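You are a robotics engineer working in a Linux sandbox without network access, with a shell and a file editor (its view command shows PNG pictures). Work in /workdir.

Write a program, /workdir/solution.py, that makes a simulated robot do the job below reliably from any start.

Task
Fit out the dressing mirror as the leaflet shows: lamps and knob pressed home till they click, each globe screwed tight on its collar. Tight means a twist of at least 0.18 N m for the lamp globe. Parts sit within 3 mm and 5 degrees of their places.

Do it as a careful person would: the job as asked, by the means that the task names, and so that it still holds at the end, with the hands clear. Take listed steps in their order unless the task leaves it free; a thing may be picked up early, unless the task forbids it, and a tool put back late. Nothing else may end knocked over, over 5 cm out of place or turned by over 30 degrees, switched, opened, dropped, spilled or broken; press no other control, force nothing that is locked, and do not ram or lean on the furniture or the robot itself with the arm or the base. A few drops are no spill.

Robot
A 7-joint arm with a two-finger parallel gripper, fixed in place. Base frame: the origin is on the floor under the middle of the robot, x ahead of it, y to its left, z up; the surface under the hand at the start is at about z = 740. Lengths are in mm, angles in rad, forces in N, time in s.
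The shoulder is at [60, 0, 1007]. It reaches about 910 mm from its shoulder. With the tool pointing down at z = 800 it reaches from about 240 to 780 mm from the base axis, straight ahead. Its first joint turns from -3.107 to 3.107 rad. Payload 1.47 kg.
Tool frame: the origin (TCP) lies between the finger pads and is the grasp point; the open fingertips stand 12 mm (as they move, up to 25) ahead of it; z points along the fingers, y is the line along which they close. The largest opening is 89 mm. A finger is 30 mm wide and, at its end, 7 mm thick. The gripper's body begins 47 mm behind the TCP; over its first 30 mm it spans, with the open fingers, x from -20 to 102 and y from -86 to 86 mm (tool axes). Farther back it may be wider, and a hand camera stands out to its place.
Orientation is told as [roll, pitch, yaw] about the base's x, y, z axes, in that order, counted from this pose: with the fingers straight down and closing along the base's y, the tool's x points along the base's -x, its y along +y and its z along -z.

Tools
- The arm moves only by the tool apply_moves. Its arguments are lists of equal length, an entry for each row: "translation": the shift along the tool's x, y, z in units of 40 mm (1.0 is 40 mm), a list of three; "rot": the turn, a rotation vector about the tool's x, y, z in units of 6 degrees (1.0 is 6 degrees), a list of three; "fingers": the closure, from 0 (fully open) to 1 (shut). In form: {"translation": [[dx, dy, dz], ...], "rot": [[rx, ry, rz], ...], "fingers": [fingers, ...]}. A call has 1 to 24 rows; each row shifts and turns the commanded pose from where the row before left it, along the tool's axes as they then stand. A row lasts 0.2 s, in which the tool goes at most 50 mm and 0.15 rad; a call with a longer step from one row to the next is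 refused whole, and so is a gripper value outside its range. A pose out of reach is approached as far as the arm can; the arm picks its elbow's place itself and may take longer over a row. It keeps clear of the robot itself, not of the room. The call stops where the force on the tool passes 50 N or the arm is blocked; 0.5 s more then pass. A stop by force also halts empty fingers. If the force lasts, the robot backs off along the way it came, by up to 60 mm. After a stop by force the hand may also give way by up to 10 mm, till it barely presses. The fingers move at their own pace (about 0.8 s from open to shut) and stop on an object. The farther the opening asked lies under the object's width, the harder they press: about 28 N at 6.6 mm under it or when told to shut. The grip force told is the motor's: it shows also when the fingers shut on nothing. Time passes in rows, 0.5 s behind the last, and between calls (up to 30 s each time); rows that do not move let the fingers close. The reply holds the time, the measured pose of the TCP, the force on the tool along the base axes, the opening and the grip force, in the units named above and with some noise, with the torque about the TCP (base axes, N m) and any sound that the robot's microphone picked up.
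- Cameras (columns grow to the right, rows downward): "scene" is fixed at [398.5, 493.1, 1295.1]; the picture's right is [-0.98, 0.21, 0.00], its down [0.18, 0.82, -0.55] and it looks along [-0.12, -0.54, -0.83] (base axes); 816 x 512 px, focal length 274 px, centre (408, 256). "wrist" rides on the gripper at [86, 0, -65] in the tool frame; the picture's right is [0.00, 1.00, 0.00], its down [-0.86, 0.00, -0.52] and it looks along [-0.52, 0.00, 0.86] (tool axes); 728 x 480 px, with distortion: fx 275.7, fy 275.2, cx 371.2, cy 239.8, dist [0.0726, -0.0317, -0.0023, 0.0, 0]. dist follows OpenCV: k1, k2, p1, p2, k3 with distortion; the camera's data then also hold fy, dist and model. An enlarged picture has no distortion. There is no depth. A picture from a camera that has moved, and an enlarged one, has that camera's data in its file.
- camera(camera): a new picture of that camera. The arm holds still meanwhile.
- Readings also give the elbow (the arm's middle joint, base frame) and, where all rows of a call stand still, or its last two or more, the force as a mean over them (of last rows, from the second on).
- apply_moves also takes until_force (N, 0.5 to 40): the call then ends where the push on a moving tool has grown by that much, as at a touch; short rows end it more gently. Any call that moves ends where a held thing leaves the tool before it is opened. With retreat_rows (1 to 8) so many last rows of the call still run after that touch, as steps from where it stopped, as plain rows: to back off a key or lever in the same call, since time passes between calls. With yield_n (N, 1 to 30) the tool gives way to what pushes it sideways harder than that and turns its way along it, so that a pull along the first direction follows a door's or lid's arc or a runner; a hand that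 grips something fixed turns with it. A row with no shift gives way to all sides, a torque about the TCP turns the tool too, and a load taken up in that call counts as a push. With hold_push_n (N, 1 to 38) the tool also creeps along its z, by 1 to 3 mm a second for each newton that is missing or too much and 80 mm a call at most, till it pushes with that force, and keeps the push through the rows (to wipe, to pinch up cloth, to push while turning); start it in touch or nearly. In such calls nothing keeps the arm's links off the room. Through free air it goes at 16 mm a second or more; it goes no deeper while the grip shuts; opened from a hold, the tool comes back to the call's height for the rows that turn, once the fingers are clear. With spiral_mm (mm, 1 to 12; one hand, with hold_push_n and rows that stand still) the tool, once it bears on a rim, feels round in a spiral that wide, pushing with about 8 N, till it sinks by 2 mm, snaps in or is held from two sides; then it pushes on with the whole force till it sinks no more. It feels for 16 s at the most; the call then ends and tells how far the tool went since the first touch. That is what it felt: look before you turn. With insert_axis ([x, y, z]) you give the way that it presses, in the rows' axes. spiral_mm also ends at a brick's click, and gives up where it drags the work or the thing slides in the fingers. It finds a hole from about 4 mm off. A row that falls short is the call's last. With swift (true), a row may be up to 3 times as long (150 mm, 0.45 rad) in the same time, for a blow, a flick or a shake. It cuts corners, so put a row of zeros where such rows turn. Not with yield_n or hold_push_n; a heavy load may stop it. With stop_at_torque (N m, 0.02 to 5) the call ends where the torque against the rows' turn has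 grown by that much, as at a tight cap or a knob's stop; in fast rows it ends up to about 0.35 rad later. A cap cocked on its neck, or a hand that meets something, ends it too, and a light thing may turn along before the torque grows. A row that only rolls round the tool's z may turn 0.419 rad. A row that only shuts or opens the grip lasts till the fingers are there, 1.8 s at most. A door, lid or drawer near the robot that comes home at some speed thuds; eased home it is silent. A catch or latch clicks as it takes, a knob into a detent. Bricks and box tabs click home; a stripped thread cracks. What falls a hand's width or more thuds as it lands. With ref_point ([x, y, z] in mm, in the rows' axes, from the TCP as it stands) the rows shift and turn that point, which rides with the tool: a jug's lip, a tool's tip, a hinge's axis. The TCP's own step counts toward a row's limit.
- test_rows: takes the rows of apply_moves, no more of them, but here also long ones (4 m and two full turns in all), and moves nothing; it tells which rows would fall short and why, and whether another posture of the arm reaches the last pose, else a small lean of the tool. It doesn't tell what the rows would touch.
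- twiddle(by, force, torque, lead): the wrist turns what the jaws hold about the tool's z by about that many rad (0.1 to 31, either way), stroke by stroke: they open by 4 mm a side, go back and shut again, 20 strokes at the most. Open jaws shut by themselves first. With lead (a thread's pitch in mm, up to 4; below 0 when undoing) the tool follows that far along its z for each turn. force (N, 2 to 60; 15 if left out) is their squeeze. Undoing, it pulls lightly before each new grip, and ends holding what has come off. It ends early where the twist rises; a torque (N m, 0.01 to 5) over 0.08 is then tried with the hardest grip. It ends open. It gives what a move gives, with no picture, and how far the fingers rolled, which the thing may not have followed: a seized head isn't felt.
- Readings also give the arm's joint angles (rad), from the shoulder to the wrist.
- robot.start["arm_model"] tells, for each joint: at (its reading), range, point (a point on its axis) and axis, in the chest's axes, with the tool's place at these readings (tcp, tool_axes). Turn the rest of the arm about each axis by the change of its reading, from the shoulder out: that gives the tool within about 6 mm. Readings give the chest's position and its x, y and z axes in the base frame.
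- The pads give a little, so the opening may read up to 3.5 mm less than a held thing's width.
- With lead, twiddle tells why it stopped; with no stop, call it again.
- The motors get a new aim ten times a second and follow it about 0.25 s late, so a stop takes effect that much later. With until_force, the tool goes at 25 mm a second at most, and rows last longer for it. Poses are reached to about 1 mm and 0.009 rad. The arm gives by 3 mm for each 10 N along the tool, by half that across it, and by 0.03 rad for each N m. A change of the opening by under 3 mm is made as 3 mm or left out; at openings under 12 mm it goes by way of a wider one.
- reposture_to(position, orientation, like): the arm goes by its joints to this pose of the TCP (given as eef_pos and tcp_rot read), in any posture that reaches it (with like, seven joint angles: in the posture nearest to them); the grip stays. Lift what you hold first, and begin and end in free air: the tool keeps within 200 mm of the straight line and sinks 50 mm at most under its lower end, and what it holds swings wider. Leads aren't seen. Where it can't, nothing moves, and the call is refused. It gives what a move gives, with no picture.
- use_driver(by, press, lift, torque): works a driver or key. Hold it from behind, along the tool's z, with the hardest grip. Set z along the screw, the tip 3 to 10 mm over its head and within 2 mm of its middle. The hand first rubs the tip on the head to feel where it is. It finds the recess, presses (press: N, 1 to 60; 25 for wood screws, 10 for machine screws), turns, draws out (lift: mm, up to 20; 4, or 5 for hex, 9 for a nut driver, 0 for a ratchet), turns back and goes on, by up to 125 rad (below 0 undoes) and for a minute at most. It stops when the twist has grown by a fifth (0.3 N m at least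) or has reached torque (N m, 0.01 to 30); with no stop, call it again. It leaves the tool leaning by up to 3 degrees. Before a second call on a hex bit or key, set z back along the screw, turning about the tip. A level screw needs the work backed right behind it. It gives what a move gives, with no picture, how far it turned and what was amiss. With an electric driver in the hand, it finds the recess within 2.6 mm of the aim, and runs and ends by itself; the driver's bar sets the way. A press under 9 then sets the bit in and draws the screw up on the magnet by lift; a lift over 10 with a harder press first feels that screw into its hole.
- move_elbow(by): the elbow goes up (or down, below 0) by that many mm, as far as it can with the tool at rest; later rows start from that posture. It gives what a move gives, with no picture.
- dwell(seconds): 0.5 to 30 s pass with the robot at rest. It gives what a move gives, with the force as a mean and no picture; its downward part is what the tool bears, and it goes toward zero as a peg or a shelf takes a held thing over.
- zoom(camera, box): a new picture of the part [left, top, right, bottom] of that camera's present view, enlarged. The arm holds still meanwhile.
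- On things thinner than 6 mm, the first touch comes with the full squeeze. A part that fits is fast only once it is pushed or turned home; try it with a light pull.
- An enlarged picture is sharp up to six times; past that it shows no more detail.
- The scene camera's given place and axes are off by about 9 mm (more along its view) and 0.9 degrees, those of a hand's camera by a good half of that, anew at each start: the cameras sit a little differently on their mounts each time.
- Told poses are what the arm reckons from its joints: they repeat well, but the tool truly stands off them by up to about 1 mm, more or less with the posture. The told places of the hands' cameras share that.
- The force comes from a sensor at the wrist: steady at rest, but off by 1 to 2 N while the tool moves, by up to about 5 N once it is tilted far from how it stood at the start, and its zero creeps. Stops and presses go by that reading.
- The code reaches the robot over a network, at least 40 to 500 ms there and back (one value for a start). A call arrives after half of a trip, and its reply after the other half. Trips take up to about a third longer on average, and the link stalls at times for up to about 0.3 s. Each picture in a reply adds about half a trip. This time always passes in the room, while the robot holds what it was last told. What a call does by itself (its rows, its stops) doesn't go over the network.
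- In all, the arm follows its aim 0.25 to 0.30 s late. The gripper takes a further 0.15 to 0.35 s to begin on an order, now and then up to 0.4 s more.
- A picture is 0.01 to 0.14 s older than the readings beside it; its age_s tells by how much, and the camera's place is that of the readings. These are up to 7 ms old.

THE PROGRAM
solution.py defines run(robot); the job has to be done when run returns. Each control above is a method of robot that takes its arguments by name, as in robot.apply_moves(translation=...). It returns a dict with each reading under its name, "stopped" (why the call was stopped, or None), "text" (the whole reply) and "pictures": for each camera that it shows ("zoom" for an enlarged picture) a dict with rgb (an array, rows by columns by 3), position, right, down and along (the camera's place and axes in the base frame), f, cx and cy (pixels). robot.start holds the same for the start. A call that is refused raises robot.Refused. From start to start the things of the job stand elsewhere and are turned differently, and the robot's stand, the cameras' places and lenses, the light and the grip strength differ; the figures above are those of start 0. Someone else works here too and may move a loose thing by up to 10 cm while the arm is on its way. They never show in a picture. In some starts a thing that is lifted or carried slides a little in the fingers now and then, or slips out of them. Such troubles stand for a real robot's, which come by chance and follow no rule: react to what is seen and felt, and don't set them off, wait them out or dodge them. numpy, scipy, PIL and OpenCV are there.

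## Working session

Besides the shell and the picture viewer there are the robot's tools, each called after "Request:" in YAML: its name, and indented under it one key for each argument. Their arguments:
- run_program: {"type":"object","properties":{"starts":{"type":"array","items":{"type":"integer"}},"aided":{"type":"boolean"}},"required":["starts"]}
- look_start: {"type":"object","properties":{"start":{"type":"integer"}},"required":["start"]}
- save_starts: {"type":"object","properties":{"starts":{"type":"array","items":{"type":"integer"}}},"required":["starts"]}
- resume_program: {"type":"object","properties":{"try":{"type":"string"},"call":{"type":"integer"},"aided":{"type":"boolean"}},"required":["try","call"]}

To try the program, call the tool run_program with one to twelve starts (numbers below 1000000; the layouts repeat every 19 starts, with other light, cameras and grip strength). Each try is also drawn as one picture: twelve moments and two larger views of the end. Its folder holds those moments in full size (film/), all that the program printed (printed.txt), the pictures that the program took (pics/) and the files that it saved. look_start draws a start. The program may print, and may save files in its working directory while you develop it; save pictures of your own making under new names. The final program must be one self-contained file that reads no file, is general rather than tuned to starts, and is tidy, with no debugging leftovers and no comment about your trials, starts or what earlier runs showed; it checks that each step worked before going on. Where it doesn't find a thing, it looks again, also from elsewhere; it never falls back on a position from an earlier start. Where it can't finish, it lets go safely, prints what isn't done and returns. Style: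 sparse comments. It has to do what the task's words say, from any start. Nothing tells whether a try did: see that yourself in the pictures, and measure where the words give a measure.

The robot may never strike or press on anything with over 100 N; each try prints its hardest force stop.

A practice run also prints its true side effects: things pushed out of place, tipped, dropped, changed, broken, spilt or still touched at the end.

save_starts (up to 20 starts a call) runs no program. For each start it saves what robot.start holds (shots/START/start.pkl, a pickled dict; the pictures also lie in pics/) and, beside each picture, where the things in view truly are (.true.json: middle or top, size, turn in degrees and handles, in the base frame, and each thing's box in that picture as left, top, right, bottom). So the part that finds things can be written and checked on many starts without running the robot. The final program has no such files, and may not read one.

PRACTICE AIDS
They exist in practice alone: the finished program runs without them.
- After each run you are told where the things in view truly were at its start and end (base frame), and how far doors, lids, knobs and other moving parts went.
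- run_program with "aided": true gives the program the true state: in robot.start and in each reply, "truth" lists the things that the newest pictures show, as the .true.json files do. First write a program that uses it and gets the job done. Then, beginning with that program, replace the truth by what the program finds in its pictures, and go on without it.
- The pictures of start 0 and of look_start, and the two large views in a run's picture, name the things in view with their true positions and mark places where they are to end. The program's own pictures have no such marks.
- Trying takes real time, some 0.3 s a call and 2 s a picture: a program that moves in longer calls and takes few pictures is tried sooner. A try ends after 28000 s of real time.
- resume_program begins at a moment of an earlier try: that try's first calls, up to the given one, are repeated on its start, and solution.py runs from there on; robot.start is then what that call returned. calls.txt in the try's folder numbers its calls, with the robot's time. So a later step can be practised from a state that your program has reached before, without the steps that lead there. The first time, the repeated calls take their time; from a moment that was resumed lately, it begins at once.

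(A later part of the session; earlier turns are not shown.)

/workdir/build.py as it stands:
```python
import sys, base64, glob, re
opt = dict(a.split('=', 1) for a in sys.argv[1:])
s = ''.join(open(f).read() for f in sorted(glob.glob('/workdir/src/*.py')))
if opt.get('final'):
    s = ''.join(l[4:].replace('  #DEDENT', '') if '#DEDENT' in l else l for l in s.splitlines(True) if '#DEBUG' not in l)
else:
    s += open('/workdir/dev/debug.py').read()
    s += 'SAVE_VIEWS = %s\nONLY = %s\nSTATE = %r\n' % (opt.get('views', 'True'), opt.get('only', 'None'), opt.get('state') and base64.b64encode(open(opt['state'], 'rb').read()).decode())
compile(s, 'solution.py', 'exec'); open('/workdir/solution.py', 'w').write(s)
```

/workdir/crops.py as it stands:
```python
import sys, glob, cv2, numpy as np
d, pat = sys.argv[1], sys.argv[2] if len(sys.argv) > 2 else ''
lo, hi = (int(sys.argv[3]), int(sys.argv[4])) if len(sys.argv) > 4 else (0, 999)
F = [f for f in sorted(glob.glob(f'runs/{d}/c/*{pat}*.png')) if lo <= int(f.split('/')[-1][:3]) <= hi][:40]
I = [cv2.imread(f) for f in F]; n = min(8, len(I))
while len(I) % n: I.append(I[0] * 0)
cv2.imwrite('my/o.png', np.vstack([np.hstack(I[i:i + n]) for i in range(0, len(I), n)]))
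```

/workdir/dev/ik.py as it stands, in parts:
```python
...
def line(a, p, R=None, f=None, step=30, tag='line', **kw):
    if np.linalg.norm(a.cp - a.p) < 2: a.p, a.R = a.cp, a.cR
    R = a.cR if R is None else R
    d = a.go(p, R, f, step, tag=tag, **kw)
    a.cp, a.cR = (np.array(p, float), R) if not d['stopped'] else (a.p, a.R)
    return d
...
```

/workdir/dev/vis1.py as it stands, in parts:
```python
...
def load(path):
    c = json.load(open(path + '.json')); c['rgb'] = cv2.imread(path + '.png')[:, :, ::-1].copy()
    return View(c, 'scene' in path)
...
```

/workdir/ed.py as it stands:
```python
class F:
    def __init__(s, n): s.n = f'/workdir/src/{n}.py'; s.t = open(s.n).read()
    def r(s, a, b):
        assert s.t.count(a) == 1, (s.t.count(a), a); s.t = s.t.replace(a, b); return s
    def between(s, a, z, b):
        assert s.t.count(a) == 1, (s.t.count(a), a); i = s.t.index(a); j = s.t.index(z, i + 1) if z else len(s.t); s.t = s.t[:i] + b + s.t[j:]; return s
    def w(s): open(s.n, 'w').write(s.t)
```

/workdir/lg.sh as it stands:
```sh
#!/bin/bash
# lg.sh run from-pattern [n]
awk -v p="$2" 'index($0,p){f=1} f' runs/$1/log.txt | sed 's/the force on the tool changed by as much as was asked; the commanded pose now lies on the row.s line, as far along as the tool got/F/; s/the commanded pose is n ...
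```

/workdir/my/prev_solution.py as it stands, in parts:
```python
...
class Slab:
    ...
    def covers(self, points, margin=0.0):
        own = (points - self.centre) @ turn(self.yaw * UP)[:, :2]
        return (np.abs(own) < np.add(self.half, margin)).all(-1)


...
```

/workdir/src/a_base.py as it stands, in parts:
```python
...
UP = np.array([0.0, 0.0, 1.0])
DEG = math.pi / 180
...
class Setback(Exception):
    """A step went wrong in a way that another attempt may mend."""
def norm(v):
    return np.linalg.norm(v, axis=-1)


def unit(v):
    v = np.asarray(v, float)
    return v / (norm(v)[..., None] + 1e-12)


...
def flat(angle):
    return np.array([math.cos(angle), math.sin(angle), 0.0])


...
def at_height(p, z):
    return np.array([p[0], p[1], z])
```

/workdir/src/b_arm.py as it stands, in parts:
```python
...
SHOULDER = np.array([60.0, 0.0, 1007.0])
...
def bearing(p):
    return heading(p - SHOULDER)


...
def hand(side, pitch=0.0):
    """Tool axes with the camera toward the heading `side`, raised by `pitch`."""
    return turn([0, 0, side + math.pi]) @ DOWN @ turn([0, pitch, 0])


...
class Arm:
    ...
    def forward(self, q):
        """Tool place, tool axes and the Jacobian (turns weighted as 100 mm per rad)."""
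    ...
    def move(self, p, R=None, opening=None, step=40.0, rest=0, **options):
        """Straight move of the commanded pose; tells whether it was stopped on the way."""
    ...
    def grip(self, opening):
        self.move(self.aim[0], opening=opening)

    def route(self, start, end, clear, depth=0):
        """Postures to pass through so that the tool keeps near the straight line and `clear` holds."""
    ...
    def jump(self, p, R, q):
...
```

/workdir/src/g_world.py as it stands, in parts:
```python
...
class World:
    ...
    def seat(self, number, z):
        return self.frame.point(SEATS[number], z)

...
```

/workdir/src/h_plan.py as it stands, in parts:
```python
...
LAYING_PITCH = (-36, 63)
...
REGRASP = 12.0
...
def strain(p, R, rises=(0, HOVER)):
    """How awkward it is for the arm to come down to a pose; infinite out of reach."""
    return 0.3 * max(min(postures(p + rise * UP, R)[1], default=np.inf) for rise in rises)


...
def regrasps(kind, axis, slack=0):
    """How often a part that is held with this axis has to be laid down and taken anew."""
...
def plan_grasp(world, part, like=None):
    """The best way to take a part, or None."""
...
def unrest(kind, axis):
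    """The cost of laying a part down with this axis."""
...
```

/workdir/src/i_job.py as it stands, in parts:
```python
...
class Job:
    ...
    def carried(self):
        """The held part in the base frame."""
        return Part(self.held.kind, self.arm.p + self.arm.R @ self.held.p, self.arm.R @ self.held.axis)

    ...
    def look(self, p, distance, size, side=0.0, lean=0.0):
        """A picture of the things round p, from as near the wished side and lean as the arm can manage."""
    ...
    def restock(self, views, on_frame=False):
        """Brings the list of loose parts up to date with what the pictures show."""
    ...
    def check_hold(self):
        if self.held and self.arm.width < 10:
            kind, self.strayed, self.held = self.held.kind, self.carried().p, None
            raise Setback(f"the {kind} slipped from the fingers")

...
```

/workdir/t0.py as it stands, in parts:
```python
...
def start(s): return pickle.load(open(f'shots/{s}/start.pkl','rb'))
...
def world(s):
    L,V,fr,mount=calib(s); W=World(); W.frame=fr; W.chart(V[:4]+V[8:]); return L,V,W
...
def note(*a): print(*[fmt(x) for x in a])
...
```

Request:
run_program:
  starts: [0,5]
  aided: true

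```text
start 0: the program ran to its end; ended at 1919 s after 736 calls; force stops 0; side effects: none; picture: runs/026_start0/film.png
truly, at the start (base frame, mm): mirror frame middle [575.0, 165.0, 763.0], turned -90.0 degrees; lamp collar middle [531.0, 562.0, 750.0], turned 56.0 degrees; lamp collar middle [515.0, 455.0, 752.0], turned -90.0 degrees; lamp collar middle [493.0, 379.0, 752.0], turned -168.0 degrees; lamp collar middle [447.0, 523.0, 752.0], turned -90.0 degrees; lamp collar middle [447.0, 455.0, 752.0], turned -90.0 degrees; lamp collar middle [402.0, 393.0, 749.0], turned -53.0 degrees; warm lamp capsule middle [713.0, 407.0, 748.0], turned 31.0 degrees; lamp globe middle [406.0, -33.0, 773.0], turned 178.0 degrees; daylight lamp capsule middle [691.0, 338.0, 748.0], turned -69.0 degrees; lamp globe middle [472.0, -307.0, 764.0], turned 75.0 degrees; warm lamp capsule middle [694.0, 405.0, 748.0], turned -148.0 degrees; lamp globe middle [505.0, -59.0, 773.0], turned -88.0 degrees; warm lamp capsule middle [419.0, 338.0, 748.0], turned 69.0 degrees; lamp globe middle [510.0, -183.0, 773.0], turned -88.0 degrees; daylight lamp capsule middle [540.0, 507.0, 756.0], turned 172.0 degrees
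truly, at the end (base frame, mm): mirror frame middle [575.0, 165.0, 763.0], turned -90.0 degrees; lamp collar middle [576.0, 280.0, 772.0], turned 164.0 degrees; lamp collar middle [575.0, 51.0, 772.0], turned 160.0 degrees; lamp collar middle [496.0, 280.0, 772.0], turned 137.0 degrees; lamp collar middle [655.0, 280.0, 772.0], turned 85.0 degrees; lamp collar middle [655.0, 50.0, 772.0], turned 125.0 degrees; lamp collar middle [495.0, 50.0, 772.0], turned -82.0 degrees; warm lamp capsule middle [495.0, 280.0, 793.0], turned -3.0 degrees; lamp globe middle [574.0, 50.0, 801.0], turned -154.0 degrees; daylight lamp capsule middle [575.0, 280.0, 793.0], turned 75.0 degrees; lamp globe middle [575.0, 280.0, 801.0], turned -67.0 degrees; warm lamp capsule middle [654.0, 50.0, 793.0], turned 33.0 degrees; lamp globe middle [494.0, 50.0, 801.0], turned 1.0 degrees; warm lamp capsule middle [494.0, 50.0, 793.0], turned 93.0 degrees; lamp globe middle [655.0, 280.0, 801.0], turned -35.0 degrees; daylight lamp capsule middle [574.0, 50.0, 793.0], turned 126.0 degrees
The mirror is fitted out.

start 5: the program ran to its end; ended at 1518 s after 601 calls; force stops 0; side effects: none; picture: runs/026_start5/film.png
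truly, at the start (base frame, mm): mirror frame middle [553.0, 62.0, 763.0], turned -90.0 degrees; lamp collar middle [478.0, 450.0, 752.0], turned -137.0 degrees; lamp collar middle [531.0, 256.0, 752.0], turned -53.0 degrees; lamp collar middle [465.0, 287.0, 752.0], turned -90.0 degrees; lamp collar middle [389.0, 441.0, 752.0], turned 158.0 degrees; lamp collar middle [397.0, 355.0, 752.0], turned -90.0 degrees; lamp collar middle [351.0, 296.0, 749.0], turned -157.0 degrees; warm lamp capsule middle [612.0, 447.0, 756.0], turned 174.0 degrees; lamp globe middle [405.0, -136.0, 773.0], turned 110.0 degrees; daylight lamp capsule middle [675.0, 426.0, 748.0], turned 1.0 degrees; lamp globe middle [369.0, -283.0, 773.0], turned -106.0 degrees; warm lamp capsule middle [680.0, 257.0, 748.0], turned -36.0 degrees; lamp globe middle [490.0, -163.0, 773.0], turned -90.0 degrees; warm lamp capsule middle [349.0, 393.0, 751.0], turned 132.0 degrees; lamp globe middle [480.0, -454.0, 763.0], turned 12.0 degrees; daylight lamp capsule middle [530.0, 420.0, 768.0], turned -90.0 degrees
truly, at the end (base frame, mm): mirror frame middle [554.0, 62.0, 763.0], turned -90.0 degrees; lamp collar middle [475.0, 178.0, 772.0], turned 138.0 degrees; lamp collar middle [555.0, 177.0, 772.0], turned 107.0 degrees; lamp collar middle [553.0, -53.0, 772.0], turned 70.0 degrees; lamp collar middle [634.0, -53.0, 772.0], turned 148.0 degrees; lamp collar middle [634.0, 177.0, 772.0], turned -65.0 degrees; lamp collar middle [472.0, -53.0, 772.0], turned 159.0 degrees; warm lamp capsule middle [474.0, 178.0, 793.0], turned 116.0 degrees; lamp globe middle [633.0, -53.0, 801.0], turned 113.0 degrees; daylight lamp capsule middle [554.0, 177.0, 793.0], turned 88.0 degrees; lamp globe middle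 [634.0, 177.0, 801.0], turned 59.0 degrees; warm lamp capsule middle [634.0, 177.0, 793.0], turned 108.0 degrees; lamp globe middle [474.0, 178.0, 801.0], turned -123.0 degrees; warm lamp capsule middle [473.0, -52.0, 793.0], turned 115.0 degrees; lamp globe middle [553.0, -53.0, 801.0], turned -36.0 degrees; daylight lamp capsule middle [553.0, -53.0, 793.0], turned 135.0 degrees
The mirror is fitted out.
```

```bash
cd /workdir; cat > sm.sh <<'E'
#!/bin/bash
# compact summary of a run's log
python3 - "$@" <<'P'
import sys,re
for r in sys.argv[1:]:
    print('#####',r); out=''
    for l in open(f'/workdir/runs/{r}/log.txt'):
        w=l.split()
        if len(w)<3 or not w[1].startswith('#'): continue
        k=w[2]; rest=' '.join(w[3:])
        if k=='=====': out+=f'\n{w[0]}s {w[1]} {w[3]}{w[4]}:'
        elif k=='grasp': out+=' g(t%.0f c%.0f p%.0f)'%tuple(float(x) for x in re.search(r'\] (\S+) cost (\S+) pitch (\S+)',l).groups())
        elif k=='TROUBLE': out+=f' !!{w[1]} {rest[:60]}!!'
        elif k=='REFUSED': out+=' REF'
        elif k=='lay': out+=' lay'+('*' if w[3]=='True' else '')
        elif k=='touch': out+=' touch'+rest
        elif k=='gone': out+=' gone-'+w[3]
        elif k=='frame' and out: out+=' frame'
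        elif k=='insert': m=re.search(r'room (\S+) depth (\S+)',l); out+=' ins%.0f/%.0f'%(float(m[2]),float(m[1]))+('*' if 'True' in l else '')
        elif k=='spiral': out+=' SP%.0f'%float(w[4])
        elif k=='press' and w[3]!='touch': out+=' P'+w[3]
        elif k=='inspect': out+=' i%.2f@%d'%(float(w[4]),float(w[5]))
        elif k=='seat': out+=' s'+w[-1][1:]
        elif k=='twiddle': out+=' tw'+re.search(r"rolled': ([^,]*)",l)[1][:5]
        elif k=='end': out+='\n'+l.strip()
        elif k.isupper(): out+=' '+k
    print(out)
P
E
chmod +x sm.sh; ./sm.sh 026_start0 026_start5
```

```text
##### 026_start0

62s #17 collar0: g(t15 c1 p-3) s.52 ins14/14 i0.83@-1
125s #21 collar1: g(t1 c2 p1) s.58 ins18/18 i1.19@0
163s #25 collar2: g(t1 c2 p1) s.53 ins18/18 i1.10@-1
200s #29 collar3: g(t0 c2 p0) s.59 ins18/18 i1.10@0
238s #33 collar4: g(t1 c3 p0) s.61 ins18/18 i1.13@0
271s #37 collar5: g(t19 c4 p8) s.53 ins15/16 i1.01@-2
307s #41 warm0: g(t90 c15 p-0) lay g(t90 c4 p-25) s.64 ins8/8 i1.83@0 P32 i1.76@-1
383s #49 warm1: g(t90 c15 p-25) lay !!#54 the warm does not show under the hand!! gone-warm !!#55 the warm is not where it was!! gone-knob g(t90 c4 p-25) s.64 ins8/7 i1.67@2 P32 i1.68@-1
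499s #62 warm2: g(t89 c15 p12) lay g(t90 c4 p-25) s.63 ins7/7 i1.79@1 P32 i1.68@-1
583s #70 warm3: g(t90 c21 p0) lay g(t90 c4 p-25) REF REF REF REF !!#76 the arm finds no way there!! REF REF REF REF !!#76 the arm finds no way there!! lay g(t90 c6 p-25) s.62 ins8/7 i1.70@1 P32 i1.60@0
715s #82 daylight4: g(t90 c13 p0) lay g(t90 c5 p-25) s.63 ins7/7 i1.81@0 P32 i1.63@-1
788s #90 daylight5: g(t90 c14 p0) lay g(t90 c4 p-25) s.00 s.00 frame REF REF REF ins8/7 i1.52@2 P32 i1.75@0
890s #100 globe0: g(t1 c0 p0) s.56 ins4/10* tw17.27 tw1.449 i0.81@-3
1021s #104 globe1: g(t2 c0 p0) s.72 ins4/10* tw18.97 i0.82@-1
1137s #108 globe2: g(t1 c0 p0) s.67 ins4/10* tw17.97 tw0.681 i0.88@-1
1270s #112 globe3: g(t1 c0 p0) s.62 ins3/10* tw16.93 tw1.868 i0.86@0
1398s #116 globe4: g(t2 c0 p-12) s.64 ins4/10* tw18.74 i0.89@0
1513s #120 globe5: g(t159 c25 p-25) lay gone-globe !!#124 the globe is not where it was!! g(t78 c13 p-25) lay gone-globe g(t78 c13 p-25) lay g(t78 c13 p-25) lay g(t78 c13 p-25) lay gone-globe !!#139 the globe is not where it was!! g(t78 c13 p-25) lay g(t78 c13 p-25) lay g(t1 c0 p0) s.61 ins4/10* tw18.74 i0.71@1
1870s #152 knob6: g(t0 c2 p0) s.57 ins11/11 i1.12@0 P32 i1.09@-1
1917 #157 end real 2659
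##### 026_start5

52s #17 collar0: g(t14 c1 p-2) s.52 ins13/13 i0.87@-1
116s #21 collar1: g(t1 c2 p0) s.61 ins18/18 i1.14@-1
151s #25 collar2: g(t0 c3 p-0) s.51 ins18/18 i1.15@-1
182s #29 collar3: g(t0 c3 p-0) s.62 ins18/18 i0.96@-1
214s #33 collar4: g(t0 c2 p0) s.52 ins18/18 i1.16@-1
247s #37 collar5: g(t1 c2 p1) s.58 ins18/18 i1.15@-1
280s #41 warm0: g(t102 c6 p-35) REF REF REF REF !!#43 the arm finds no way there!! REF REF REF REF !!#43 the arm finds no way there!! lay g(t90 c5 p-25) s.60 ins7/7 i1.57@2 P32 i1.71@1
362s #49 warm1: g(t90 c13 p0) lay g(t90 c4 p-25) REF REF s.62 ins7/7 i1.68@1 P32 i1.72@0
438s #57 warm2: g(t101 c16 p3) lay gone-warm g(t90 c4 p-25) s.61 ins6/6 i1.70@1 P32 i1.69@0
512s #65 warm3: g(t90 c9 p-25) s.64 ins12/12 i1.59@0 P32 i1.80@0
569s #72 daylight4: g(t0 c2 p12) s.55 ins12/12 i1.84@1 P32 i1.79@0
618s #77 daylight5: g(t90 c5 p-25) s.61 ins8/8 i1.57@1 P32 i1.72@1
662s #82 globe0: g(t1 c0 p0) s.63 ins4/10* tw18.98 i0.76@0
771s #86 globe1: g(t1 c0 p0) s.68 ins4/10* tw18.32 tw0.524 i0.90@0
890s #90 globe2: g(t1 c0 p-12) s.63 ins3/10* tw18.85 tw0.017 i0.85@0
1012s #94 globe3: g(t1 c0 p0) s.62 ins4/10* tw18.30 i0.79@0
1123s #98 globe4: g(t78 c13 p-25) lay g(t1 c0 p0) s.57 ins4/10* tw18.32 tw0.524 i0.93@0
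1275s #105 globe5: g(t158 c25 p-25) lay g(t78 c13 p-25) lay g(t78 c13 p-25) lay g(t1 c0 p0) s.62 ins4/10* tw18.29 i0.87@-1
1469s #118 knob6: g(t1 c2 p0) s.55 ins11/11 i1.14@-1 P32 i1.09@0
1517 #123 end real 2239
```

```bash
cd /workdir; ./lg.sh 026_start0 '== warm 1' 16 260; grep -h REFUSED runs/026_start*/log.txt | sed 's/it found no way there; nothing moved//; s/  */ /g' | cut -c1-250 | awk 'NR%2==1' | head -14; ./lg.sh 026_start0 '== globe 5' 42 200
```

```text
 383 #49 ===== warm 1 real 508
 397 #51 hover warm[713.  405.7 748. ] t90 1.19 1.06 (([ 0. , -1.3, -0. ]), 90)
 397 #51 grasp warm [713.  405.7 748. ] 89.58 cost 15.36 pitch -25.11 38.33 48.33 [ 8.7  0.  20. ]
 404 #51 shut 38.10 [0.10 0.60 0.30]
 414 #52 held [ 0.5 -0.5  0.5] -115.56 -114.84 -55.42 [1.29 1.29 1.29 1.30]
 419 #52 lay False [ 0.4 -0.2 -0.4] warm[490.4 425.8 755.9] t90 -25.00
 430 #54 hover warm[490.3 425.2 756.2] t90 0.84 0.02
 430 #54 TROUBLE the warm does not show under the hand
 430 #54   at [493.8 438.1 823.3] 33.50 None 
 435 #55 gone warm [490.3 425.2 756. ] 0.01
 435 #55 TROUBLE the warm is not where it was
 435 #55   at [441.  376.4 898.5] 33.50 None 
 441 #57 stock + warm(448,381,756 t91 1.12) knob(327,419,753 t88 0.74) -
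 455 #58 gone knob [327.6 419.5 753.2] 0.25
 460 #59 hover warm[448.2 381.4 755.8] t90 1.61 1.98 (([ 0.2, -0.6, -0.2]), 90)
 460 #59 grasp warm [448.2 381.4 755.8] 90.18 cost 4.11 pitch -25.00 16.00 26.00 [-2.2  0.  26. ]
 633 #76 REFUSED [ 0.7 0.5 0.1 2. -0.8 0.6 -1.7] [ 1. 1.2 -0.2 0.8 -0.8 1.6 2.1] [[ 1. 1.2 -0.2 0.8 -0.8 1.6 2.1]]
 640 #76 REFUSED [ 0.6 0. 0.1 2. -0. 1.1 -2.3] [ 0.8 1.2 0.3 0.8 -1.3 1.8 2.1] [[ 0.8 1.2 0.3 0.8 -1.3 1.8 2.1]]
 645 #76 REFUSED [ 0.6 0. 0.1 2. -0. 1.1 -2.3] [ 1. 1.2 -0.2 0.8 -0.8 1.6 2.1] [[ 1. 1.2 -0.2 0.8 -0.8 1.6 2.1]]
 650 #76 REFUSED [ 0.6 0. 0.1 2. -0. 1.1 -2.3] [ 0.8 1.2 0.3 0.8 -1.3 1.8 2.1] [[ 0.8 1.2 0.3 0.8 -1.3 1.8 2.1]]
 851 #98 REFUSED [ 0.2 -0.1 -0.3 2.4 0.8 0.8 -1.8] [ 0.9 1.1 -0.1 0.9 -0.8 1.8 2.3] [[ 0.9 1.1 -0.1 0.9 -0.8 1.8 2.3]]
 858 #98 REFUSED [ 0.3 0. -0.2 2. 0. 1.1 -1. ] [ 0.7 1.2 0.4 0.9 -1.2 2. 2.3] [[ 0.7 1.2 0.4 0.9 -1.2 2. 2.3]]
 299 #43 REFUSED [ 1.2 0. -0.2 2. 0. 1.1 -2.1] [ 1.1 0.3 -0.5 2.3 -1. 1.3 2.6] [[ 1.1 0.3 -0.5 2.3 -1. 1.3 2.6]]
 303 #43 REFUSED [ 1.2 0. -0.2 2. 0. 1.1 -2.1] [ 1.5 0.4 -0.9 2.4 -0.9 1.2 2.5] [[ 1.5 0.4 -0.9 2.4 -0.9 1.2 2.5]]
 307 #43 REFUSED [ 1.2 0. -0.2 2. 0. 1.1 -2.1] [ 1.1 0.3 -0.5 2.3 -1. 1.3 2.6] [[ 1.1 0.3 -0.5 2.3 -1. 1.3 2.6]]
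 310 #43 REFUSED [ 1.2 0. -0.2 2. 0. 1.1 -2.1] [ 1.5 0.4 -0.9 2.4 -0.9 1.2 2.5] [[ 1.5 0.4 -0.9 2.4 -0.9 1.2 2.5]]
 409 #54 REFUSED [ 0.8 0. -0. 2. 0. 1.1 -0.8] [ 1.3 0.7 -0.4 1.6 -0.6 1.6 2.4] [[ 1.3 0.7 -0.4 1.6 -0.6 1.6 2.4]]
1513 #120 ===== globe 5 real 2203
1522 #122 hover globe[ 471.7 -306.4  763.5] t159 1.36 1.02 (([-0.3,  0.6, -0.5]), 159)
1522 #122 grasp globe [ 471.7 -306.4  763.5] 158.56 cost 24.53 pitch -25.00 46.82 56.82 [-0.  -0.1 14.6]
1530 #122 shut 46.80 [-0.70 0.70 0.10]
1537 #123 held [0.4 0.2 0.1] 134.46 133.36 6.77 [1.07 1.14 0.82 0.71]
1543 #123 lay False [ 0.2  0.5 -1.1] globe[ 480.2 -303.5  762.7] t78 55.00
1550 #124 gone globe [ 480.2 -303.5  762.7] 0.02
1550 #124 stock + globe(446,-285,763 t77 1.08) -
1550 #124 TROUBLE the globe is not where it was
1550 #124   at [ 424.4 -263.5  904.7] 57.40 None 
1569 #128 hover globe[ 446.  -285.8  763.5] t78 1.20 1.30 (([-0. ,  1.2,  0.5]), 78)
1569 #128 grasp globe [ 446.  -285.8  763.5] 77.72 cost 12.56 pitch -25.00 46.58 56.58 [-0.  -0.  14.6]
1576 #128 shut 46.80 [-0.30 0.70 -0.70]
1581 #129 held [-0.8 -1.4  0.9] 52.53 52.62 7.19 [1.12 1.12 0.52 0.64]
1587 #129 lay False [ 0.1  0.1 -0.5] globe[ 486.  -302.   763.3] t78 -25.50
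1593 #130 gone globe [ 486.  -302.   763.3] 0.04
1593 #130 stock + globe(493,-290,763 t77 0.83) -
1599 #131 hover globe[ 493.3 -290.4  762.7] t78 1.26 1.40 (([ 0.3, -0.4, -0.3]), 78)
1599 #131 grasp globe [ 493.3 -290.4  762.7] 78.20 cost 12.54 pitch -25.00 46.95 56.95 [ 0.3 -0.  15.3]
1607 #131 shut 46.50 [-0.50 0.50 -0.50]
1611 #132 held [ 0.4 -1.  -0.5] 53.03 52.71 9.84 [1.13 1.12 0.65 0.71]
1616 #132 lay False [-0.1 -0.  -0.6] globe[ 493.9 -300.   763.2] t78 -25.50
1629 #134 hover globe[ 493.  -299.8  762.8] t78 1.29 1.39 (([-0. ,  0.2, -0.2]), 78)
1629 #134 grasp globe [ 493.  -299.8  762.8] 77.92 cost 12.51 pitch -25.00 46.43 56.43 [ 0.3  0.  15.3]
1637 #134 shut 46.50 [-0.70 0.80 -0.60]
1640 #135 held [ 0.4 -0.7 -0.4] 52.66 52.60 10.93 [1.12 1.12 0.59 0.54]
1646 #135 lay False [ 0.1 -0.2 -0.2] globe[ 494.1 -300.2  763.6] t78 -25.50
1657 #137 hover globe[ 491.6 -301.9  762.6] t78 1.30 1.40 (([ 0.6,  0.1, -0.4]), 78)
1657 #137 grasp globe [ 491.6 -301.9  762.6] 78.26 cost 12.54 pitch -25.00 46.53 56.53 [-0.5 -0.1 13.7]
1665 #137 shut 46.80 [-0.40 1.00 -0.40]
1669 #138 held [ 0.2 -0.6 -0.2] 53.31 52.81 -6.29 [1.04 1.04 0.69 0.51]
1674 #138 lay False [ 0.4 -0.6 -0.4] globe[ 492.5 -302.7  763.4] t78 -25.50
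1680 #139 gone globe [ 492.5 -302.7  763.4] 0.03
1680 #139 stock + globe(500,-268,763 t76 0.98) -
1680 #139 TROUBLE the globe is not where it was
1680 #139   at [ 435.7 -262.9  905.5] 57.70 None 
1698 #143 hover globe[ 500.2 -268.5  762.4] t78 1.28 1.36 (([ 0.2,  0.5, -0.6]), 78)
1698 #143 grasp globe [ 500.2 -268.5  762.4] 78.22 cost 12.54 pitch -25.00 46.51 56.51 [-0.4 -0.  13.9]
1706 #143 shut 46.50 [-0.40 0.80 -0.20]
1710 #144 held [-0.2 -0.7 -0.3] 53.05 52.79 -5.74 [1.08 1.08 0.65 0.59]
1715 #144 lay False [-0.   0.2 -1.1] globe[ 493.9 -301.8  762.7] t78 -25.50
1727 #146 hover globe[ 493.6 -302.3  762.9] t78 1.35 1.45 (([ 0.6, -0.3, -0.1]), 78)
```

```bash
cd /workdir; python3 crops.py 026_start0 '' 120 152; ./lg.sh 026_start0 '== daylight 5' 34 220 | tail -22
```

```text
 851 #98 frame [575.  165.3 768. ] -0.03 [1.4 4.6 7.5 0.1 1.6 0.1 0.2] 9 [0.3 0.6 0.7]
 851 #98 REFUSED it found no way there; nothing moved [ 0.2 -0.1 -0.3  2.4  0.8  0.8 -1.8] [ 0.9  1.1 -0.1  0.9 -0.8  1.8  2.3] [[ 0.9  1.1 -0.1  0.9 -0.8  1.8  2.3]]
 855 #98 REFUSED it found no way there; nothing moved [ 0.3  0.  -0.2  2.   0.   1.1 -1. ] [ 1.   1.2 -0.4  0.9 -0.6  1.8  2.2] [[ 1.   1.2 -0.4  0.9 -0.6  1.8  2.2]]
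 858 #98 REFUSED it found no way there; nothing moved [ 0.3  0.  -0.2  2.   0.   1.1 -1. ] [ 0.7  1.2  0.4  0.9 -1.2  2.   2.3] [[ 0.7  1.2  0.4  0.9 -1.2  2.   2.3]]
 870 #98 insert daylight 5 room 7.00 depth 7.79 off [-0.2  0.2] [0.00 0.40 -0.80] False 
 873 #99 inspect daylight 1.52 2 (np.float64(0.7), np.float64(0.7))
 884 #99 press touch [0.3 0.1 0.8] stopped in row 13: F
 888 #99 press 32 [-0.7 -0.2 -0.2] [-1.60 -0.30 1.80] stopped in row 16: F snap
 890 #100 inspect daylight 1.75 0 (np.float64(0.0), np.float64(0.0))
 890 #100 ===== globe 0 real 1143
 902 #102 hover globe[505.9 -59.1 773.4] t1 1.18 1.41 (([ 0.9, -0.1,  0.4]), 0)
 902 #102 grasp globe [505.9 -59.1 773.4] 1.17 cost 0.17 pitch 0.00 46.54 56.54 [-0.5 -0.  14.4]
 910 #102 shut 46.50 [0.10 0.50 -0.30]
 915 #103 held [ 0.4 -0.8 -0.2] -0.89 -1.45 0.14 [1.17 1.17 0.82 0.61]
 915 #103 seat [ 0.2  0.2 -0. ] 0.56
 924 #103 insert globe 0 room 10.00 depth 3.84 off [-0.8  0.3] [-0.30 0.90 0.20] True 
 993 #103 twiddle [ 0.1 -0.8 31.9] 67.60 {'stopped': None, 'fingers rolled': 17.279, 'strokes': 7} 
1018 #103 twiddle [-1.1 -0.8 32.1] 67.60 {'stopped': 'the twist at the wrist rose to the torque asked for', 'fingers rolled': 1.449, 'strokes': 3} 
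1021 #104 inspect globe 0.81 -3 (np.float64(-0.7), np.float64(0.7))
1021 #104 ===== globe 1 real 1328
1032 #106 hover globe[587.3 -56.1 774.2] t2 1.11 1.14
1032 #106 grasp globe [587.3 -56.1 774.2] 1.51 cost 0.35 pitch 0.00 46.54 56.54 [-0.5  0.  13.1]
```

View /workdir/my/o.png

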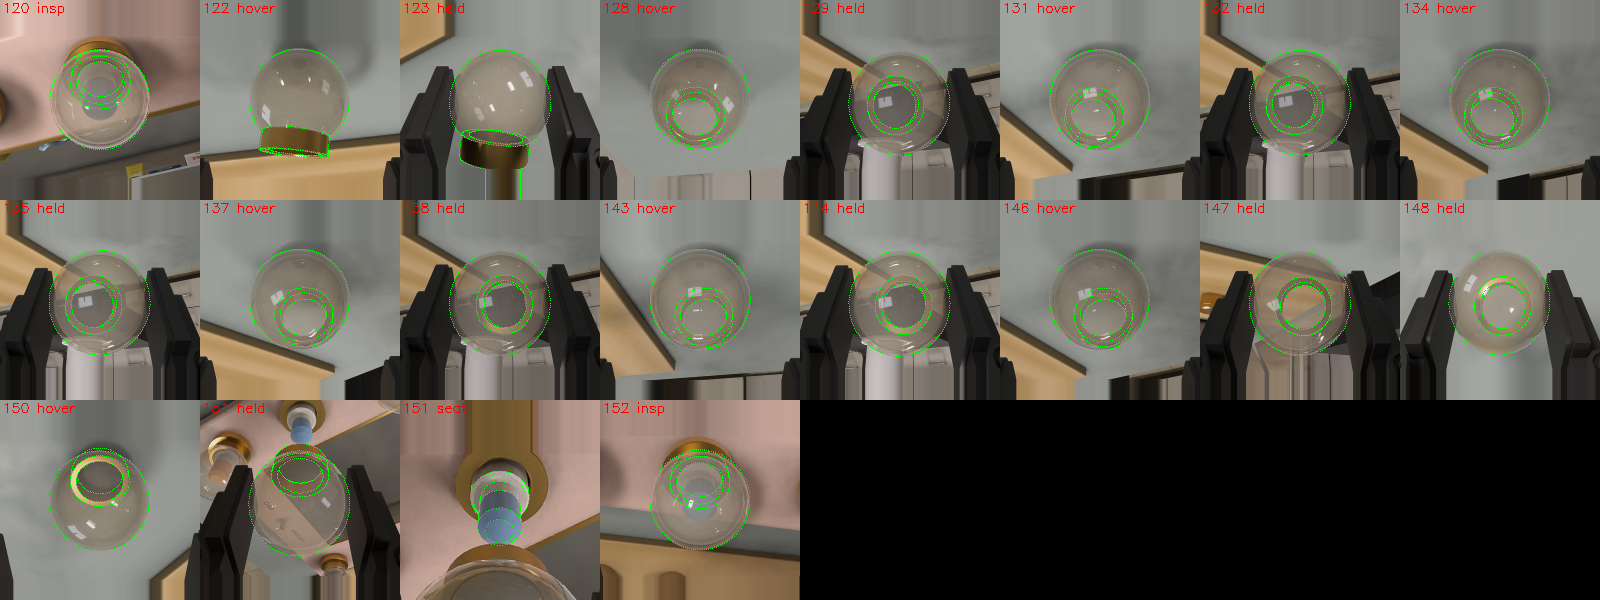

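```bash
cd /workdir; python3 crops.py 026_start0 '' 94 99; cat src/a_base.py src/b_arm.py src/c_view.py | grep -v '#DEBUG' > solution.py; cat >> solution.py <<'E'
def run(robot):
    np.set_printoptions(precision=2, suppress=True)
    arm=Arm(robot)
    def j(q):
        q=np.array(q,float); a=arm.q.copy()
        try: arm.jump(*arm.forward(q)[:2],q); print('ok ',a,'->',q,'got',arm.q)
        except robot.Refused as e: print('REF',a,'->',q)
    A=[0.6,0,0.1,2,0,1.1,-2.3]; B=[1,1.0,-0.2,0.8,-0.8,1.6,2.1]
    j([0.6,0,0.1,2,0,1.1,-2.3])
    for q7 in (0.6,-2.3,1.0,-2.3,1.7,-2.3,2.6,-2.3): j(A[:6]+[q7])
    j(B); j(A); j((np.array(A)+B)/2); j(B); j((np.array(A)+B)/2); j(A)
    C=[1.1,0.2,-0.5,2.3,-1,1.3,2.6]
    j(C); j(A); j((np.array(A)+C)/2); j(C)
E
```

```text
(no output)
```

Request:
run_program:
  starts: [0]

```text
start 0: the program ran to its end; ended at 93 s after 19 calls; force stops 0; side effects: none; picture: runs/027_start0/film.png
truly, at the start (base frame, mm): mirror frame middle [575.0, 165.0, 763.0], turned -90.0 degrees; lamp collar middle [531.0, 562.0, 750.0], turned 56.0 degrees; lamp collar middle [515.0, 455.0, 752.0], turned -90.0 degrees; lamp collar middle [493.0, 379.0, 752.0], turned -168.0 degrees; lamp collar middle [447.0, 523.0, 752.0], turned -90.0 degrees; lamp collar middle [447.0, 455.0, 752.0], turned -90.0 degrees; lamp collar middle [402.0, 393.0, 749.0], turned -53.0 degrees; warm lamp capsule middle [713.0, 407.0, 748.0], turned 31.0 degrees; lamp globe middle [406.0, -33.0, 773.0], turned 178.0 degrees; daylight lamp capsule middle [691.0, 338.0, 748.0], turned -69.0 degrees; lamp globe middle [472.0, -307.0, 764.0], turned 75.0 degrees; warm lamp capsule middle [694.0, 405.0, 748.0], turned -148.0 degrees; lamp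 globe middle [505.0, -59.0, 773.0], turned -88.0 degrees; warm lamp capsule middle [419.0, 338.0, 748.0], turned 69.0 degrees; lamp globe middle [510.0, -183.0, 773.0], turned -88.0 degrees; daylight lamp capsule middle [540.0, 507.0, 756.0], turned 172.0 degrees
truly, at the end (base frame, mm): mirror frame middle [575.0, 165.0, 763.0], turned -90.0 degrees; lamp collar middle [531.0, 562.0, 750.0], turned 56.0 degrees; lamp collar middle [515.0, 455.0, 752.0], turned -90.0 degrees; lamp collar middle [493.0, 379.0, 752.0], turned -168.0 degrees; lamp collar middle [447.0, 523.0, 752.0], turned -90.0 degrees; lamp collar middle [447.0, 455.0, 752.0], turned -90.0 degrees; lamp collar middle [402.0, 393.0, 749.0], turned -53.0 degrees; warm lamp capsule middle [713.0, 407.0, 748.0], turned 31.0 degrees; lamp globe middle [406.0, -33.0, 773.0], turned 178.0 degrees; daylight lamp capsule middle [691.0, 338.0, 748.0], turned -69.0 degrees; lamp globe middle [472.0, -307.0, 764.0], turned 75.0 degrees; warm lamp capsule middle [694.0, 405.0, 748.0], turned -148.0 degrees; lamp globe middle [505.0, -59.0, 773.0], turned -88.0 degrees; warm lamp capsule middle [419.0, 338.0, 748.0], turned 69.0 degrees; lamp globe middle [510.0, -183.0, 773.0], turned -88.0 degrees; daylight lamp capsule middle [540.0, 507.0, 756.0], turned 172.0 degrees
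0.1  2.   0.   1.1 -2.3] got [ 0.65 -0.    0.05  2.   -0.    1.1  -2.3 ]
ok  [ 0.65 -0.    0.05  2.   -0.    1.1  -2.3 ] -> [0.6 0.  0.1 2.  0.  1.1 0.6] got [ 0.61 -0.    0.09  2.    0.    1.1   0.6 ]
ok  [ 0.61 -0.    0.09  2.    0.    1.1   0.6 ] -> [ 0.6  0.   0.1  2.   0.   1.1 -2.3] got [ 0.58  0.    0.12  2.    0.    1.1  -2.31]
ok  [ 0.58  0.    0.12  2.    0.    1.1  -2.31] -> [0.6 0.  0.1 2.  0.  1.1 1. ] got [ 0.55  0.    0.15  2.   -0.    1.1   1.  ]
ok  [ 0.55  0.    0.15  2.   -0.    1.1   1.  ] -> [ 0.6  0.   0.1  2.   0.   1.1 -2.3] got [ 0.52 -0.    0.18  2.    0.    1.09 -2.3 ]
ok  [ 0.52 -0.    0.18  2.    0.    1.09 -2.3 ] -> [0.6 0.  0.1 2.  0.  1.1 1.7] got [0.49 0.   0.21 2.   0.   1.1  1.7 ]
ok  [0.49 0.   0.21 2.   0.   1.1  1.7 ] -> [ 0.6  0.   0.1  2.   0.   1.1 -2.3] got [ 0.47  0.    0.23  2.    0.    1.1  -2.3 ]
ok  [ 0.47  0.    0.23  2.    0.    1.1  -2.3 ] -> [0.6 0.  0.1 2.  0.  1.1 2.6] got [ 0.44  0.    0.26  2.   -0.    1.1   2.6 ]
ok  [ 0.44  0.    0.26  2.   -0.    1.1   2.6 ] -> [ 0.6  0.   0.1  2.   0.   1.1 -2.3] got [ 0.43 -0.    0.27  2.    0.    1.1  -2.3 ]
ok  [ 0.43 -0.    0.27  2.    0.    1.1  -2.3 ] -> [ 1.   1.  -0.2  0.8 -0.8  1.6  2.1] got [ 1.    1.   -0.21  0.8  -0.79  1.59  2.1 ]
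ok  [ 1.    1.   -0.21  0.8  -0.79  1.59  2.1 ] -> [ 0.6  0.   0.1  2.   0.   1.1 -2.3] got [ 0.59 -0.    0.11  2.   -0.    1.1  -2.29]
ok  [ 0.59 -0.    0.11  2.   -0.    1.1  -2.29] -> [ 0.8   0.5  -0.05  1.4  -0.4   1.35 -0.1 ] got [ 0.82  0.5  -0.08  1.4  -0.39  1.35 -0.1 ]
ok  [ 0.82  0.5  -0.08  1.4  -0.39  1.35 -0.1 ] -> [ 1.   1.  -0.2  0.8 -0.8  1.6  2.1] got [ 1.    1.   -0.21  0.81 -0.8   1.59  2.1 ]
ok  [ 1.    1.   -0.21  0.81 -0.8   1.59  2.1 ] -> [ 0.8   0.5  -0.05  1.4  -0.4   1.35 -0.1 ] got [ 0.78  0.5  -0.02  1.41 -0.41  1.35 -0.09]
ok  [ 0.78  0.5  -0.02  1.41 -0.41  1.35 -0.09] -> [ 0.6  0.   0.1  2.   0.   1.1 -2.3] got [ 0.56 -0.    0.14  2.    0.    1.1  -2.3 ]
ok  [ 0.56 -0.    0.14  2.    0.    1.1  -2.3 ] -> [ 1.1  0.2 -0.5  2.3 -1.   1.3  2.6] got [ 1.04  0.2  -0.44  2.3  -1.01  1.31  2.61]
ok  [ 1.04  0.2  -0.44  2.3  -1.01  1.31  2.61] -> [ 0.6  0.   0.1  2.   0.   1.1 -2.3] got [ 0.8   0.   -0.09  2.   -0.01  1.1  -2.29]
ok  [ 0.8   0.   -0.09  2.   -0.01  1.1  -2.29] -> [ 0.85  0.1  -0.2   2.15 -0.5   1.2   0.15] got [ 0.79  0.1  -0.13  2.15 -0.51  1.2   0.16]
ok  [ 0.79  0.1  -0.13  2.15 -0.51  1.2   0.16] -> [ 1.1  0.2 -0.5  2.3 -1.   1.3  2.6] got [ 1.05  0.2  -0.45  2.3  -1.    1.31  2.61]
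```

View /workdir/my/o.png

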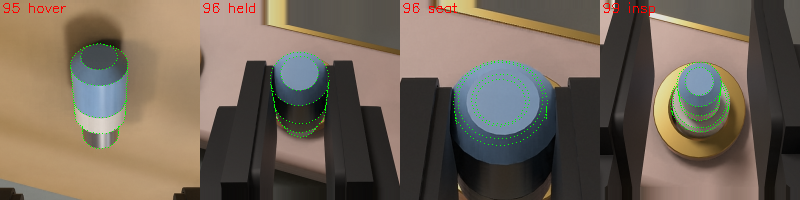

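```bash
cd /workdir; ./lg.sh 026_start5 '== warm 0' 8 200; awk '$2>280 && $2<303' runs/026_start5/calls.txt; cat src/a_base.py src/b_arm.py src/c_view.py | grep -v '#DEBUG' > solution.py; cat >> solution.py <<'E'
def run(robot):
    np.set_printoptions(precision=2, suppress=True)
    robot.start.setdefault('arm_model',None)
    arm=Arm(robot); arm.closure=1
    def j(q):
        q=np.array(q,float); a=arm.q.copy()
        try: arm.jump(*arm.forward(q)[:2],q); print('ok ',a,'->',q,arm.p)
        except robot.Refused as e: print('REF',a,'->',q,arm.forward(q)[0])
    arm.move(arm.p+60*UP)
    A=[1.2,0,-0.2,2,0,1.1,-2.1]; C=[1.1,0.3,-0.5,2.3,-1,1.3,2.6]; D=[1.1,0.1,-0.5,2.3,-1,1.3,2.6]
    j(A)
    for q7 in (0.6,-2.1,1.3,-2.1,2.6,-2.1): j(A[:6]+[q7])
    j(D); j(A); j(C); j(A); j((np.array(A)+C)/2); j(C); j(A)
E
```

```text
 280 #41 ===== warm 0 real 391
 289 #43 hover warm[349.  392.6 750.7] t102 1.52 1.71 (([-0. , -0.4, -0.3]), 102)
 289 #43 grasp warm [349.  392.6 750.7] 101.70 cost 5.54 pitch -35.00 15.99 25.99 [-2.8 -0.  26.2]
 295 #43 shut 15.60 [-0.20 -1.30 -0.60]
 296 #43 REFUSED it found no way there; nothing moved [ 1.3  0.2 -0.2  2.3 -1.   0.6 -1.1] [ 0.8  0.3 -0.2  2.3 -1.   1.4  2.6] [[ 0.8  0.3 -0.2  2.3 -1.   1.4  2.6]]
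 299 #43 REFUSED it found no way there; nothing moved [ 1.2  0.  -0.2  2.   0.   1.1 -2.1] [ 1.1  0.3 -0.5  2.3 -1.   1.3  2.6] [[ 1.1  0.3 -0.5  2.3 -1.   1.3  2.6]]
 301 #43 REFUSED it found no way there; nothing moved [ 1.2  0.  -0.2  2.   0.   1.1 -2.1] [ 0.4  0.3  0.2  2.3 -1.1  1.4  2.7] [[ 0.4  0.3  0.2  2.3 -1.1  1.4  2.7]]
 303 #43 REFUSED it found no way there; nothing moved [ 1.2  0.  -0.2  2.   0.   1.1 -2.1] [ 1.5  0.4 -0.9  2.4 -0.9  1.2  2.5] [[ 1.5  0.4 -0.9  2.4 -0.9  1.2  2.5]]
136 280.5 s apply_moves
137 280.6 s zoom
138 283.8 s reposture_to
139 283.9 s zoom
140 286.6 s apply_moves
141 288.6 s reposture_to
142 288.7 s zoom
143 290.3 s apply_moves
144 293.4 s apply_moves
145 294.6 s apply_moves
146 295.9 s apply_moves
147 297.6 s apply_moves
148 299.2 s apply_moves
149 300.2 s apply_moves
150 301.0 s apply_moves
151 302.0 s apply_moves
152 302.8 s apply_moves
```

Request:
resume_program:
  try: "runs/026_start5"
  call: 146

```text
start 5: the program ran to its end; ended at 337 s after 15 calls; force stops 0; side effects: lm lamp3 is still touched; picture: runs/028_start5/film.png
truly, at the start (base frame, mm): mirror frame middle [553.0, 62.0, 763.0], turned -90.0 degrees; lamp collar middle [478.0, 450.0, 752.0], turned -137.0 degrees; lamp collar middle [531.0, 256.0, 752.0], turned -53.0 degrees; lamp collar middle [465.0, 287.0, 752.0], turned -90.0 degrees; lamp collar middle [389.0, 441.0, 752.0], turned 158.0 degrees; lamp collar middle [397.0, 355.0, 752.0], turned -90.0 degrees; lamp collar middle [351.0, 296.0, 749.0], turned -157.0 degrees; warm lamp capsule middle [612.0, 447.0, 756.0], turned 174.0 degrees; lamp globe middle [405.0, -136.0, 773.0], turned 110.0 degrees; daylight lamp capsule middle [675.0, 426.0, 748.0], turned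 1.0 degrees; lamp globe middle [369.0, -283.0, 773.0], turned -106.0 degrees; warm lamp capsule middle [680.0, 257.0, 748.0], turned -36.0 degrees; lamp globe middle [490.0, -163.0, 773.0], turned -90.0 degrees; warm lamp capsule middle [349.0, 393.0, 751.0], turned 132.0 degrees; lamp globe middle [480.0, -454.0, 763.0], turned 12.0 degrees; daylight lamp capsule middle [530.0, 420.0, 768.0], turned -90.0 degrees
truly, at the end (base frame, mm): mirror frame middle [553.0, 62.0, 763.0], turned -90.0 degrees; lamp collar middle [554.0, 177.0, 772.0], turned 107.0 degrees; lamp collar middle [552.0, -54.0, 772.0], turned 70.0 degrees; lamp collar middle [633.0, -54.0, 772.0], turned 148.0 degrees; lamp collar middle [634.0, 177.0, 772.0], turned -65.0 degrees; lamp collar middle [472.0, -53.0, 772.0], turned 159.0 degrees; warm lamp capsule middle [612.0, 447.0, 756.0], turned 174.0 degrees; lamp globe middle [405.0, -136.0, 773.0], turned 110.0 degrees; daylight lamp capsule middle [675.0, 426.0, 748.0], turned 1.0 degrees; lamp globe middle [369.0, -283.0, 773.0], turned -106.0 degrees; warm lamp capsule middle [680.0, 257.0, 748.0], turned -36.0 degrees; lamp globe middle [490.0, -163.0, 773.0], turned -90.0 degrees; warm lamp capsule middle [475.0, 20.0, 865.0], turned 117.0 degrees; lamp globe middle [480.0, -454.0, 763.0], turned 12.0 degrees; daylight lamp capsule middle [530.0, 420.0, 768.0], turned -90.0 degrees; lamp globe middle [572.0, -163.0, 773.0], turned -90.0 degrees
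ok  [ 1.26  0.08 -0.12  2.33 -0.92  0.73 -1.22] -> [ 1.2  0.  -0.2  2.   0.   1.1 -2.1] [320.8 406.2 985.1]
ok  [ 1.15  0.   -0.15  2.    0.    1.1  -2.1 ] -> [ 1.2  0.  -0.2  2.   0.   1.1  0.6] [320.3 406.1 984.4]
ok  [ 1.08  0.   -0.08  2.    0.    1.1   0.6 ] -> [ 1.2  0.  -0.2  2.   0.   1.1 -2.1] [319.9 406.1 984.5]
ok  [ 1.01  0.   -0.01  2.    0.    1.1  -2.1 ] -> [ 1.2  0.  -0.2  2.   0.   1.1  1.3] [320.3 405.8 984.7]
ok  [ 0.96 -0.    0.04  2.    0.    1.1   1.3 ] -> [ 1.2  0.  -0.2  2.   0.   1.1 -2.1] [320.2 405.6 984.5]
ok  [ 0.87  0.    0.13  2.   -0.    1.11 -2.09] -> [ 1.2  0.  -0.2  2.   0.   1.1  2.6] [320.3 406.5 984.2]
ok  [0.85 0.   0.15 2.   0.   1.1  2.6 ] -> [ 1.2  0.  -0.2  2.   0.   1.1 -2.1] [321.  405.5 984.4]
REF [ 1.   0.  -0.   2.   0.   1.1 -2.1] -> [ 1.1  0.1 -0.5  2.3 -1.   1.3  2.6] [477.73  60.29 924.48]
ok  [ 1.   0.  -0.   2.   0.   1.1 -2.1] -> [ 1.2  0.  -0.2  2.   0.   1.1 -2.1] [320.9 405.6 984.5]
REF [ 1.   0.  -0.   2.   0.   1.1 -2.1] -> [ 1.1  0.3 -0.5  2.3 -1.   1.3  2.6] [468.08  41.34 877.79]
ok  [ 1.   0.  -0.   2.   0.   1.1 -2.1] -> [ 1.2  0.  -0.2  2.   0.   1.1 -2.1] [320.9 405.6 984.5]
ok  [ 1.   0.  -0.   2.   0.   1.1 -2.1] -> [ 1.15  0.15 -0.35  2.15 -0.5   1.2   0.25] [415.1 219.9 888.1]
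ok  [ 1.11  0.14 -0.31  2.15 -0.51  1.2   0.26] -> [ 1.1  0.3 -0.5  2.3 -1.   1.3  2.6] [468.2  41.3 877.8]
REF [ 1.07  0.29 -0.47  2.3  -1.01  1.31  2.6 ] -> [ 1.2  0.  -0.2  2.   0.   1.1 -2.1] [320.41 405.96 984.6 ]
```

```bash
cd /workdir; python3 - <<'E'
from ed import F
f=F('b_arm')
f.r("def route(self, start, end, clear, depth=0):","def route(self, start, end, clear, stride, depth=0):")
f.r("""        if depth > 2 or (free and path[:, 2].min() > line[:, 2].min() - 25 and norm(path - line).max() < 130):
""","""        straight = path[:, 2].min() > line[:, 2].min() - 25 and norm(path - line).max() < 130
        if depth > 2 or (free and straight and np.abs(end - start).max() < stride):
""")
f.r("self.route(start, q, clear, depth + 1) + self.route(q, end, clear, depth + 1)","self.route(start, q, clear, stride, depth + 1) + self.route(q, end, clear, stride, depth + 1)")
f.between("        for _ in range(4 if len(Q)","        raise Setback(\"the arm finds",'''        for stride in (2.8, 1.2, 1.2, 0.8) if len(Q) else ():
            q = Q[np.argmin(cost + 0.03 * ((Q - self.q) ** 2).sum(1))]
            try:
                for via in self.route(self.q, q, clear, stride)[:-1]:
                    self.jump(*self.forward(via)[:2], via)
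                return self.jump(p, R, q)
            except self.robot.Refused as refusal:
                note('REFUSED', stride, self.q, q, self.route(self.q, q, clear, stride))  #DEBUG
                if stride < 2:
                    cost = cost + 2 * (norm(Q - q) < 0.4)
                    self.move(at_height(SHOULDER, max(self.p[2], 960)) + 480 * flat(bearing(self.p)))
''').w()
f=F('h_plan')
f.r("""        cost += REGRASP * regrasps(part.kind, part.axis @ R) + 2 * R[2, 0] ** 2 + 25 * R[2, 1] ** 2
""","""        cost += REGRASP * regrasps(part.kind, part.axis @ R) + 2 * R[2, 0] ** 2 + 25 * R[2, 1] ** 2
        cost += 40 * (part.axis @ R[:, 1]) ** 2 * (part.kind == "globe")
""")
f.r("""        poses.append((strain(p, R, (0, 80)) + rise + crowding, p + rise * UP, R))
""","""        drawn_back = min(strain(p - 45 * flat(side), R, (70,)), 4)
        poses.append((strain(p, R, (0, 80)) + drawn_back + rise + crowding, p + rise * UP, R))
""")
f.r("""    pitch = min(np.arange(*LAYING_PITCH, 0.5) * DEG, key=lambda pitch: unrest(held.kind, hand(0, pitch) @ held.axis) + pitch ** 2)
""","""    axis = unit(held.axis * [1, 0, 1]) if abs(held.axis[1]) < 0.3 else held.axis
    pitch = min(np.arange(*LAYING_PITCH, 0.5) * DEG, key=lambda pitch: unrest(held.kind, hand(0, pitch) @ axis) + pitch ** 2)
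""").w()
f=F('i_job')
f.r("""        views = self.look(part.p, 225, 80)
        self.restock(views)
        twins = [x for x in world.parts if x.kind == part.kind and norm(x.p - part.p) < 15]
        if not twins:
            self.strayed = part.p
            raise Setback(f"the {part.kind} is not where it was")
        part, grasp = twins[0], plan_grasp(world, twins[0])
""","""        others = [x for x in world.parts if x is not part]
        views = self.look(part.p, 225, 80)
        self.restock(views)
        twins = [x for x in world.parts if x.kind == part.kind and x not in others]
        if not twins:
            self.strayed = part.p
            raise Setback(f"the {part.kind} is not where it was")
        part = min(twins, key=lambda x: norm(x.p - part.p))
        grasp = plan_grasp(world, part)
""")
f.r("""            return (grasp.cost if grasp else 60) + 3 * len(part.failed) + 100 * max(0.9 - part.score, 0)
""","""            doubt = 3 * len(part.failed) + 100 * max(0.9 - part.score, 0)
            return (grasp.cost if grasp else 60) + doubt - 20 * world.frame.covers(part.p)
""")
f.r("""        if self.held and self.arm.width < 10:
""","""        if self.held and (self.arm.width < 10 or self.arm.stopped):
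            self.arm.grip(0)
        if self.held and self.arm.width < 10:
""")
f.r("""            self.check_hold()
            if self.carried().p[2] < engaged:
                return (seat + at_height(self.carried().p, seat[2])) / 2
""","""            self.check_hold()
            if self.carried().p[2] < engaged:
                return (seat + at_height(self.carried().p, seat[2])) / 2
""")
f.w()
f=F('b_arm').r("""        self.width = reply["width"]
""","""        self.width, self.stopped = reply["width"], reply.get("stopped")
""").w()
E
python3 - <<'E'
import json
for s in (0,3,7):
    d=json.load(open(f'/workdir/shots/{s}/pics/000_scene.true.json')); print(type(d), (d if isinstance(d,list) else list(d.values())[0])[:1], len(d))
E
ls shots/0 shots/0/pics; python3 build.py
```

```text
shots/0:
pics
start.pkl

shots/0/pics:
000_scene.json
000_scene.png
000_scene.true.json
000_wrist.json
000_wrist.png
000_wrist.true.jsonTraceback (most recent call last):
  File "<stdin>", line 3, in <module>
TypeError: 'float' object is not subscriptable
```

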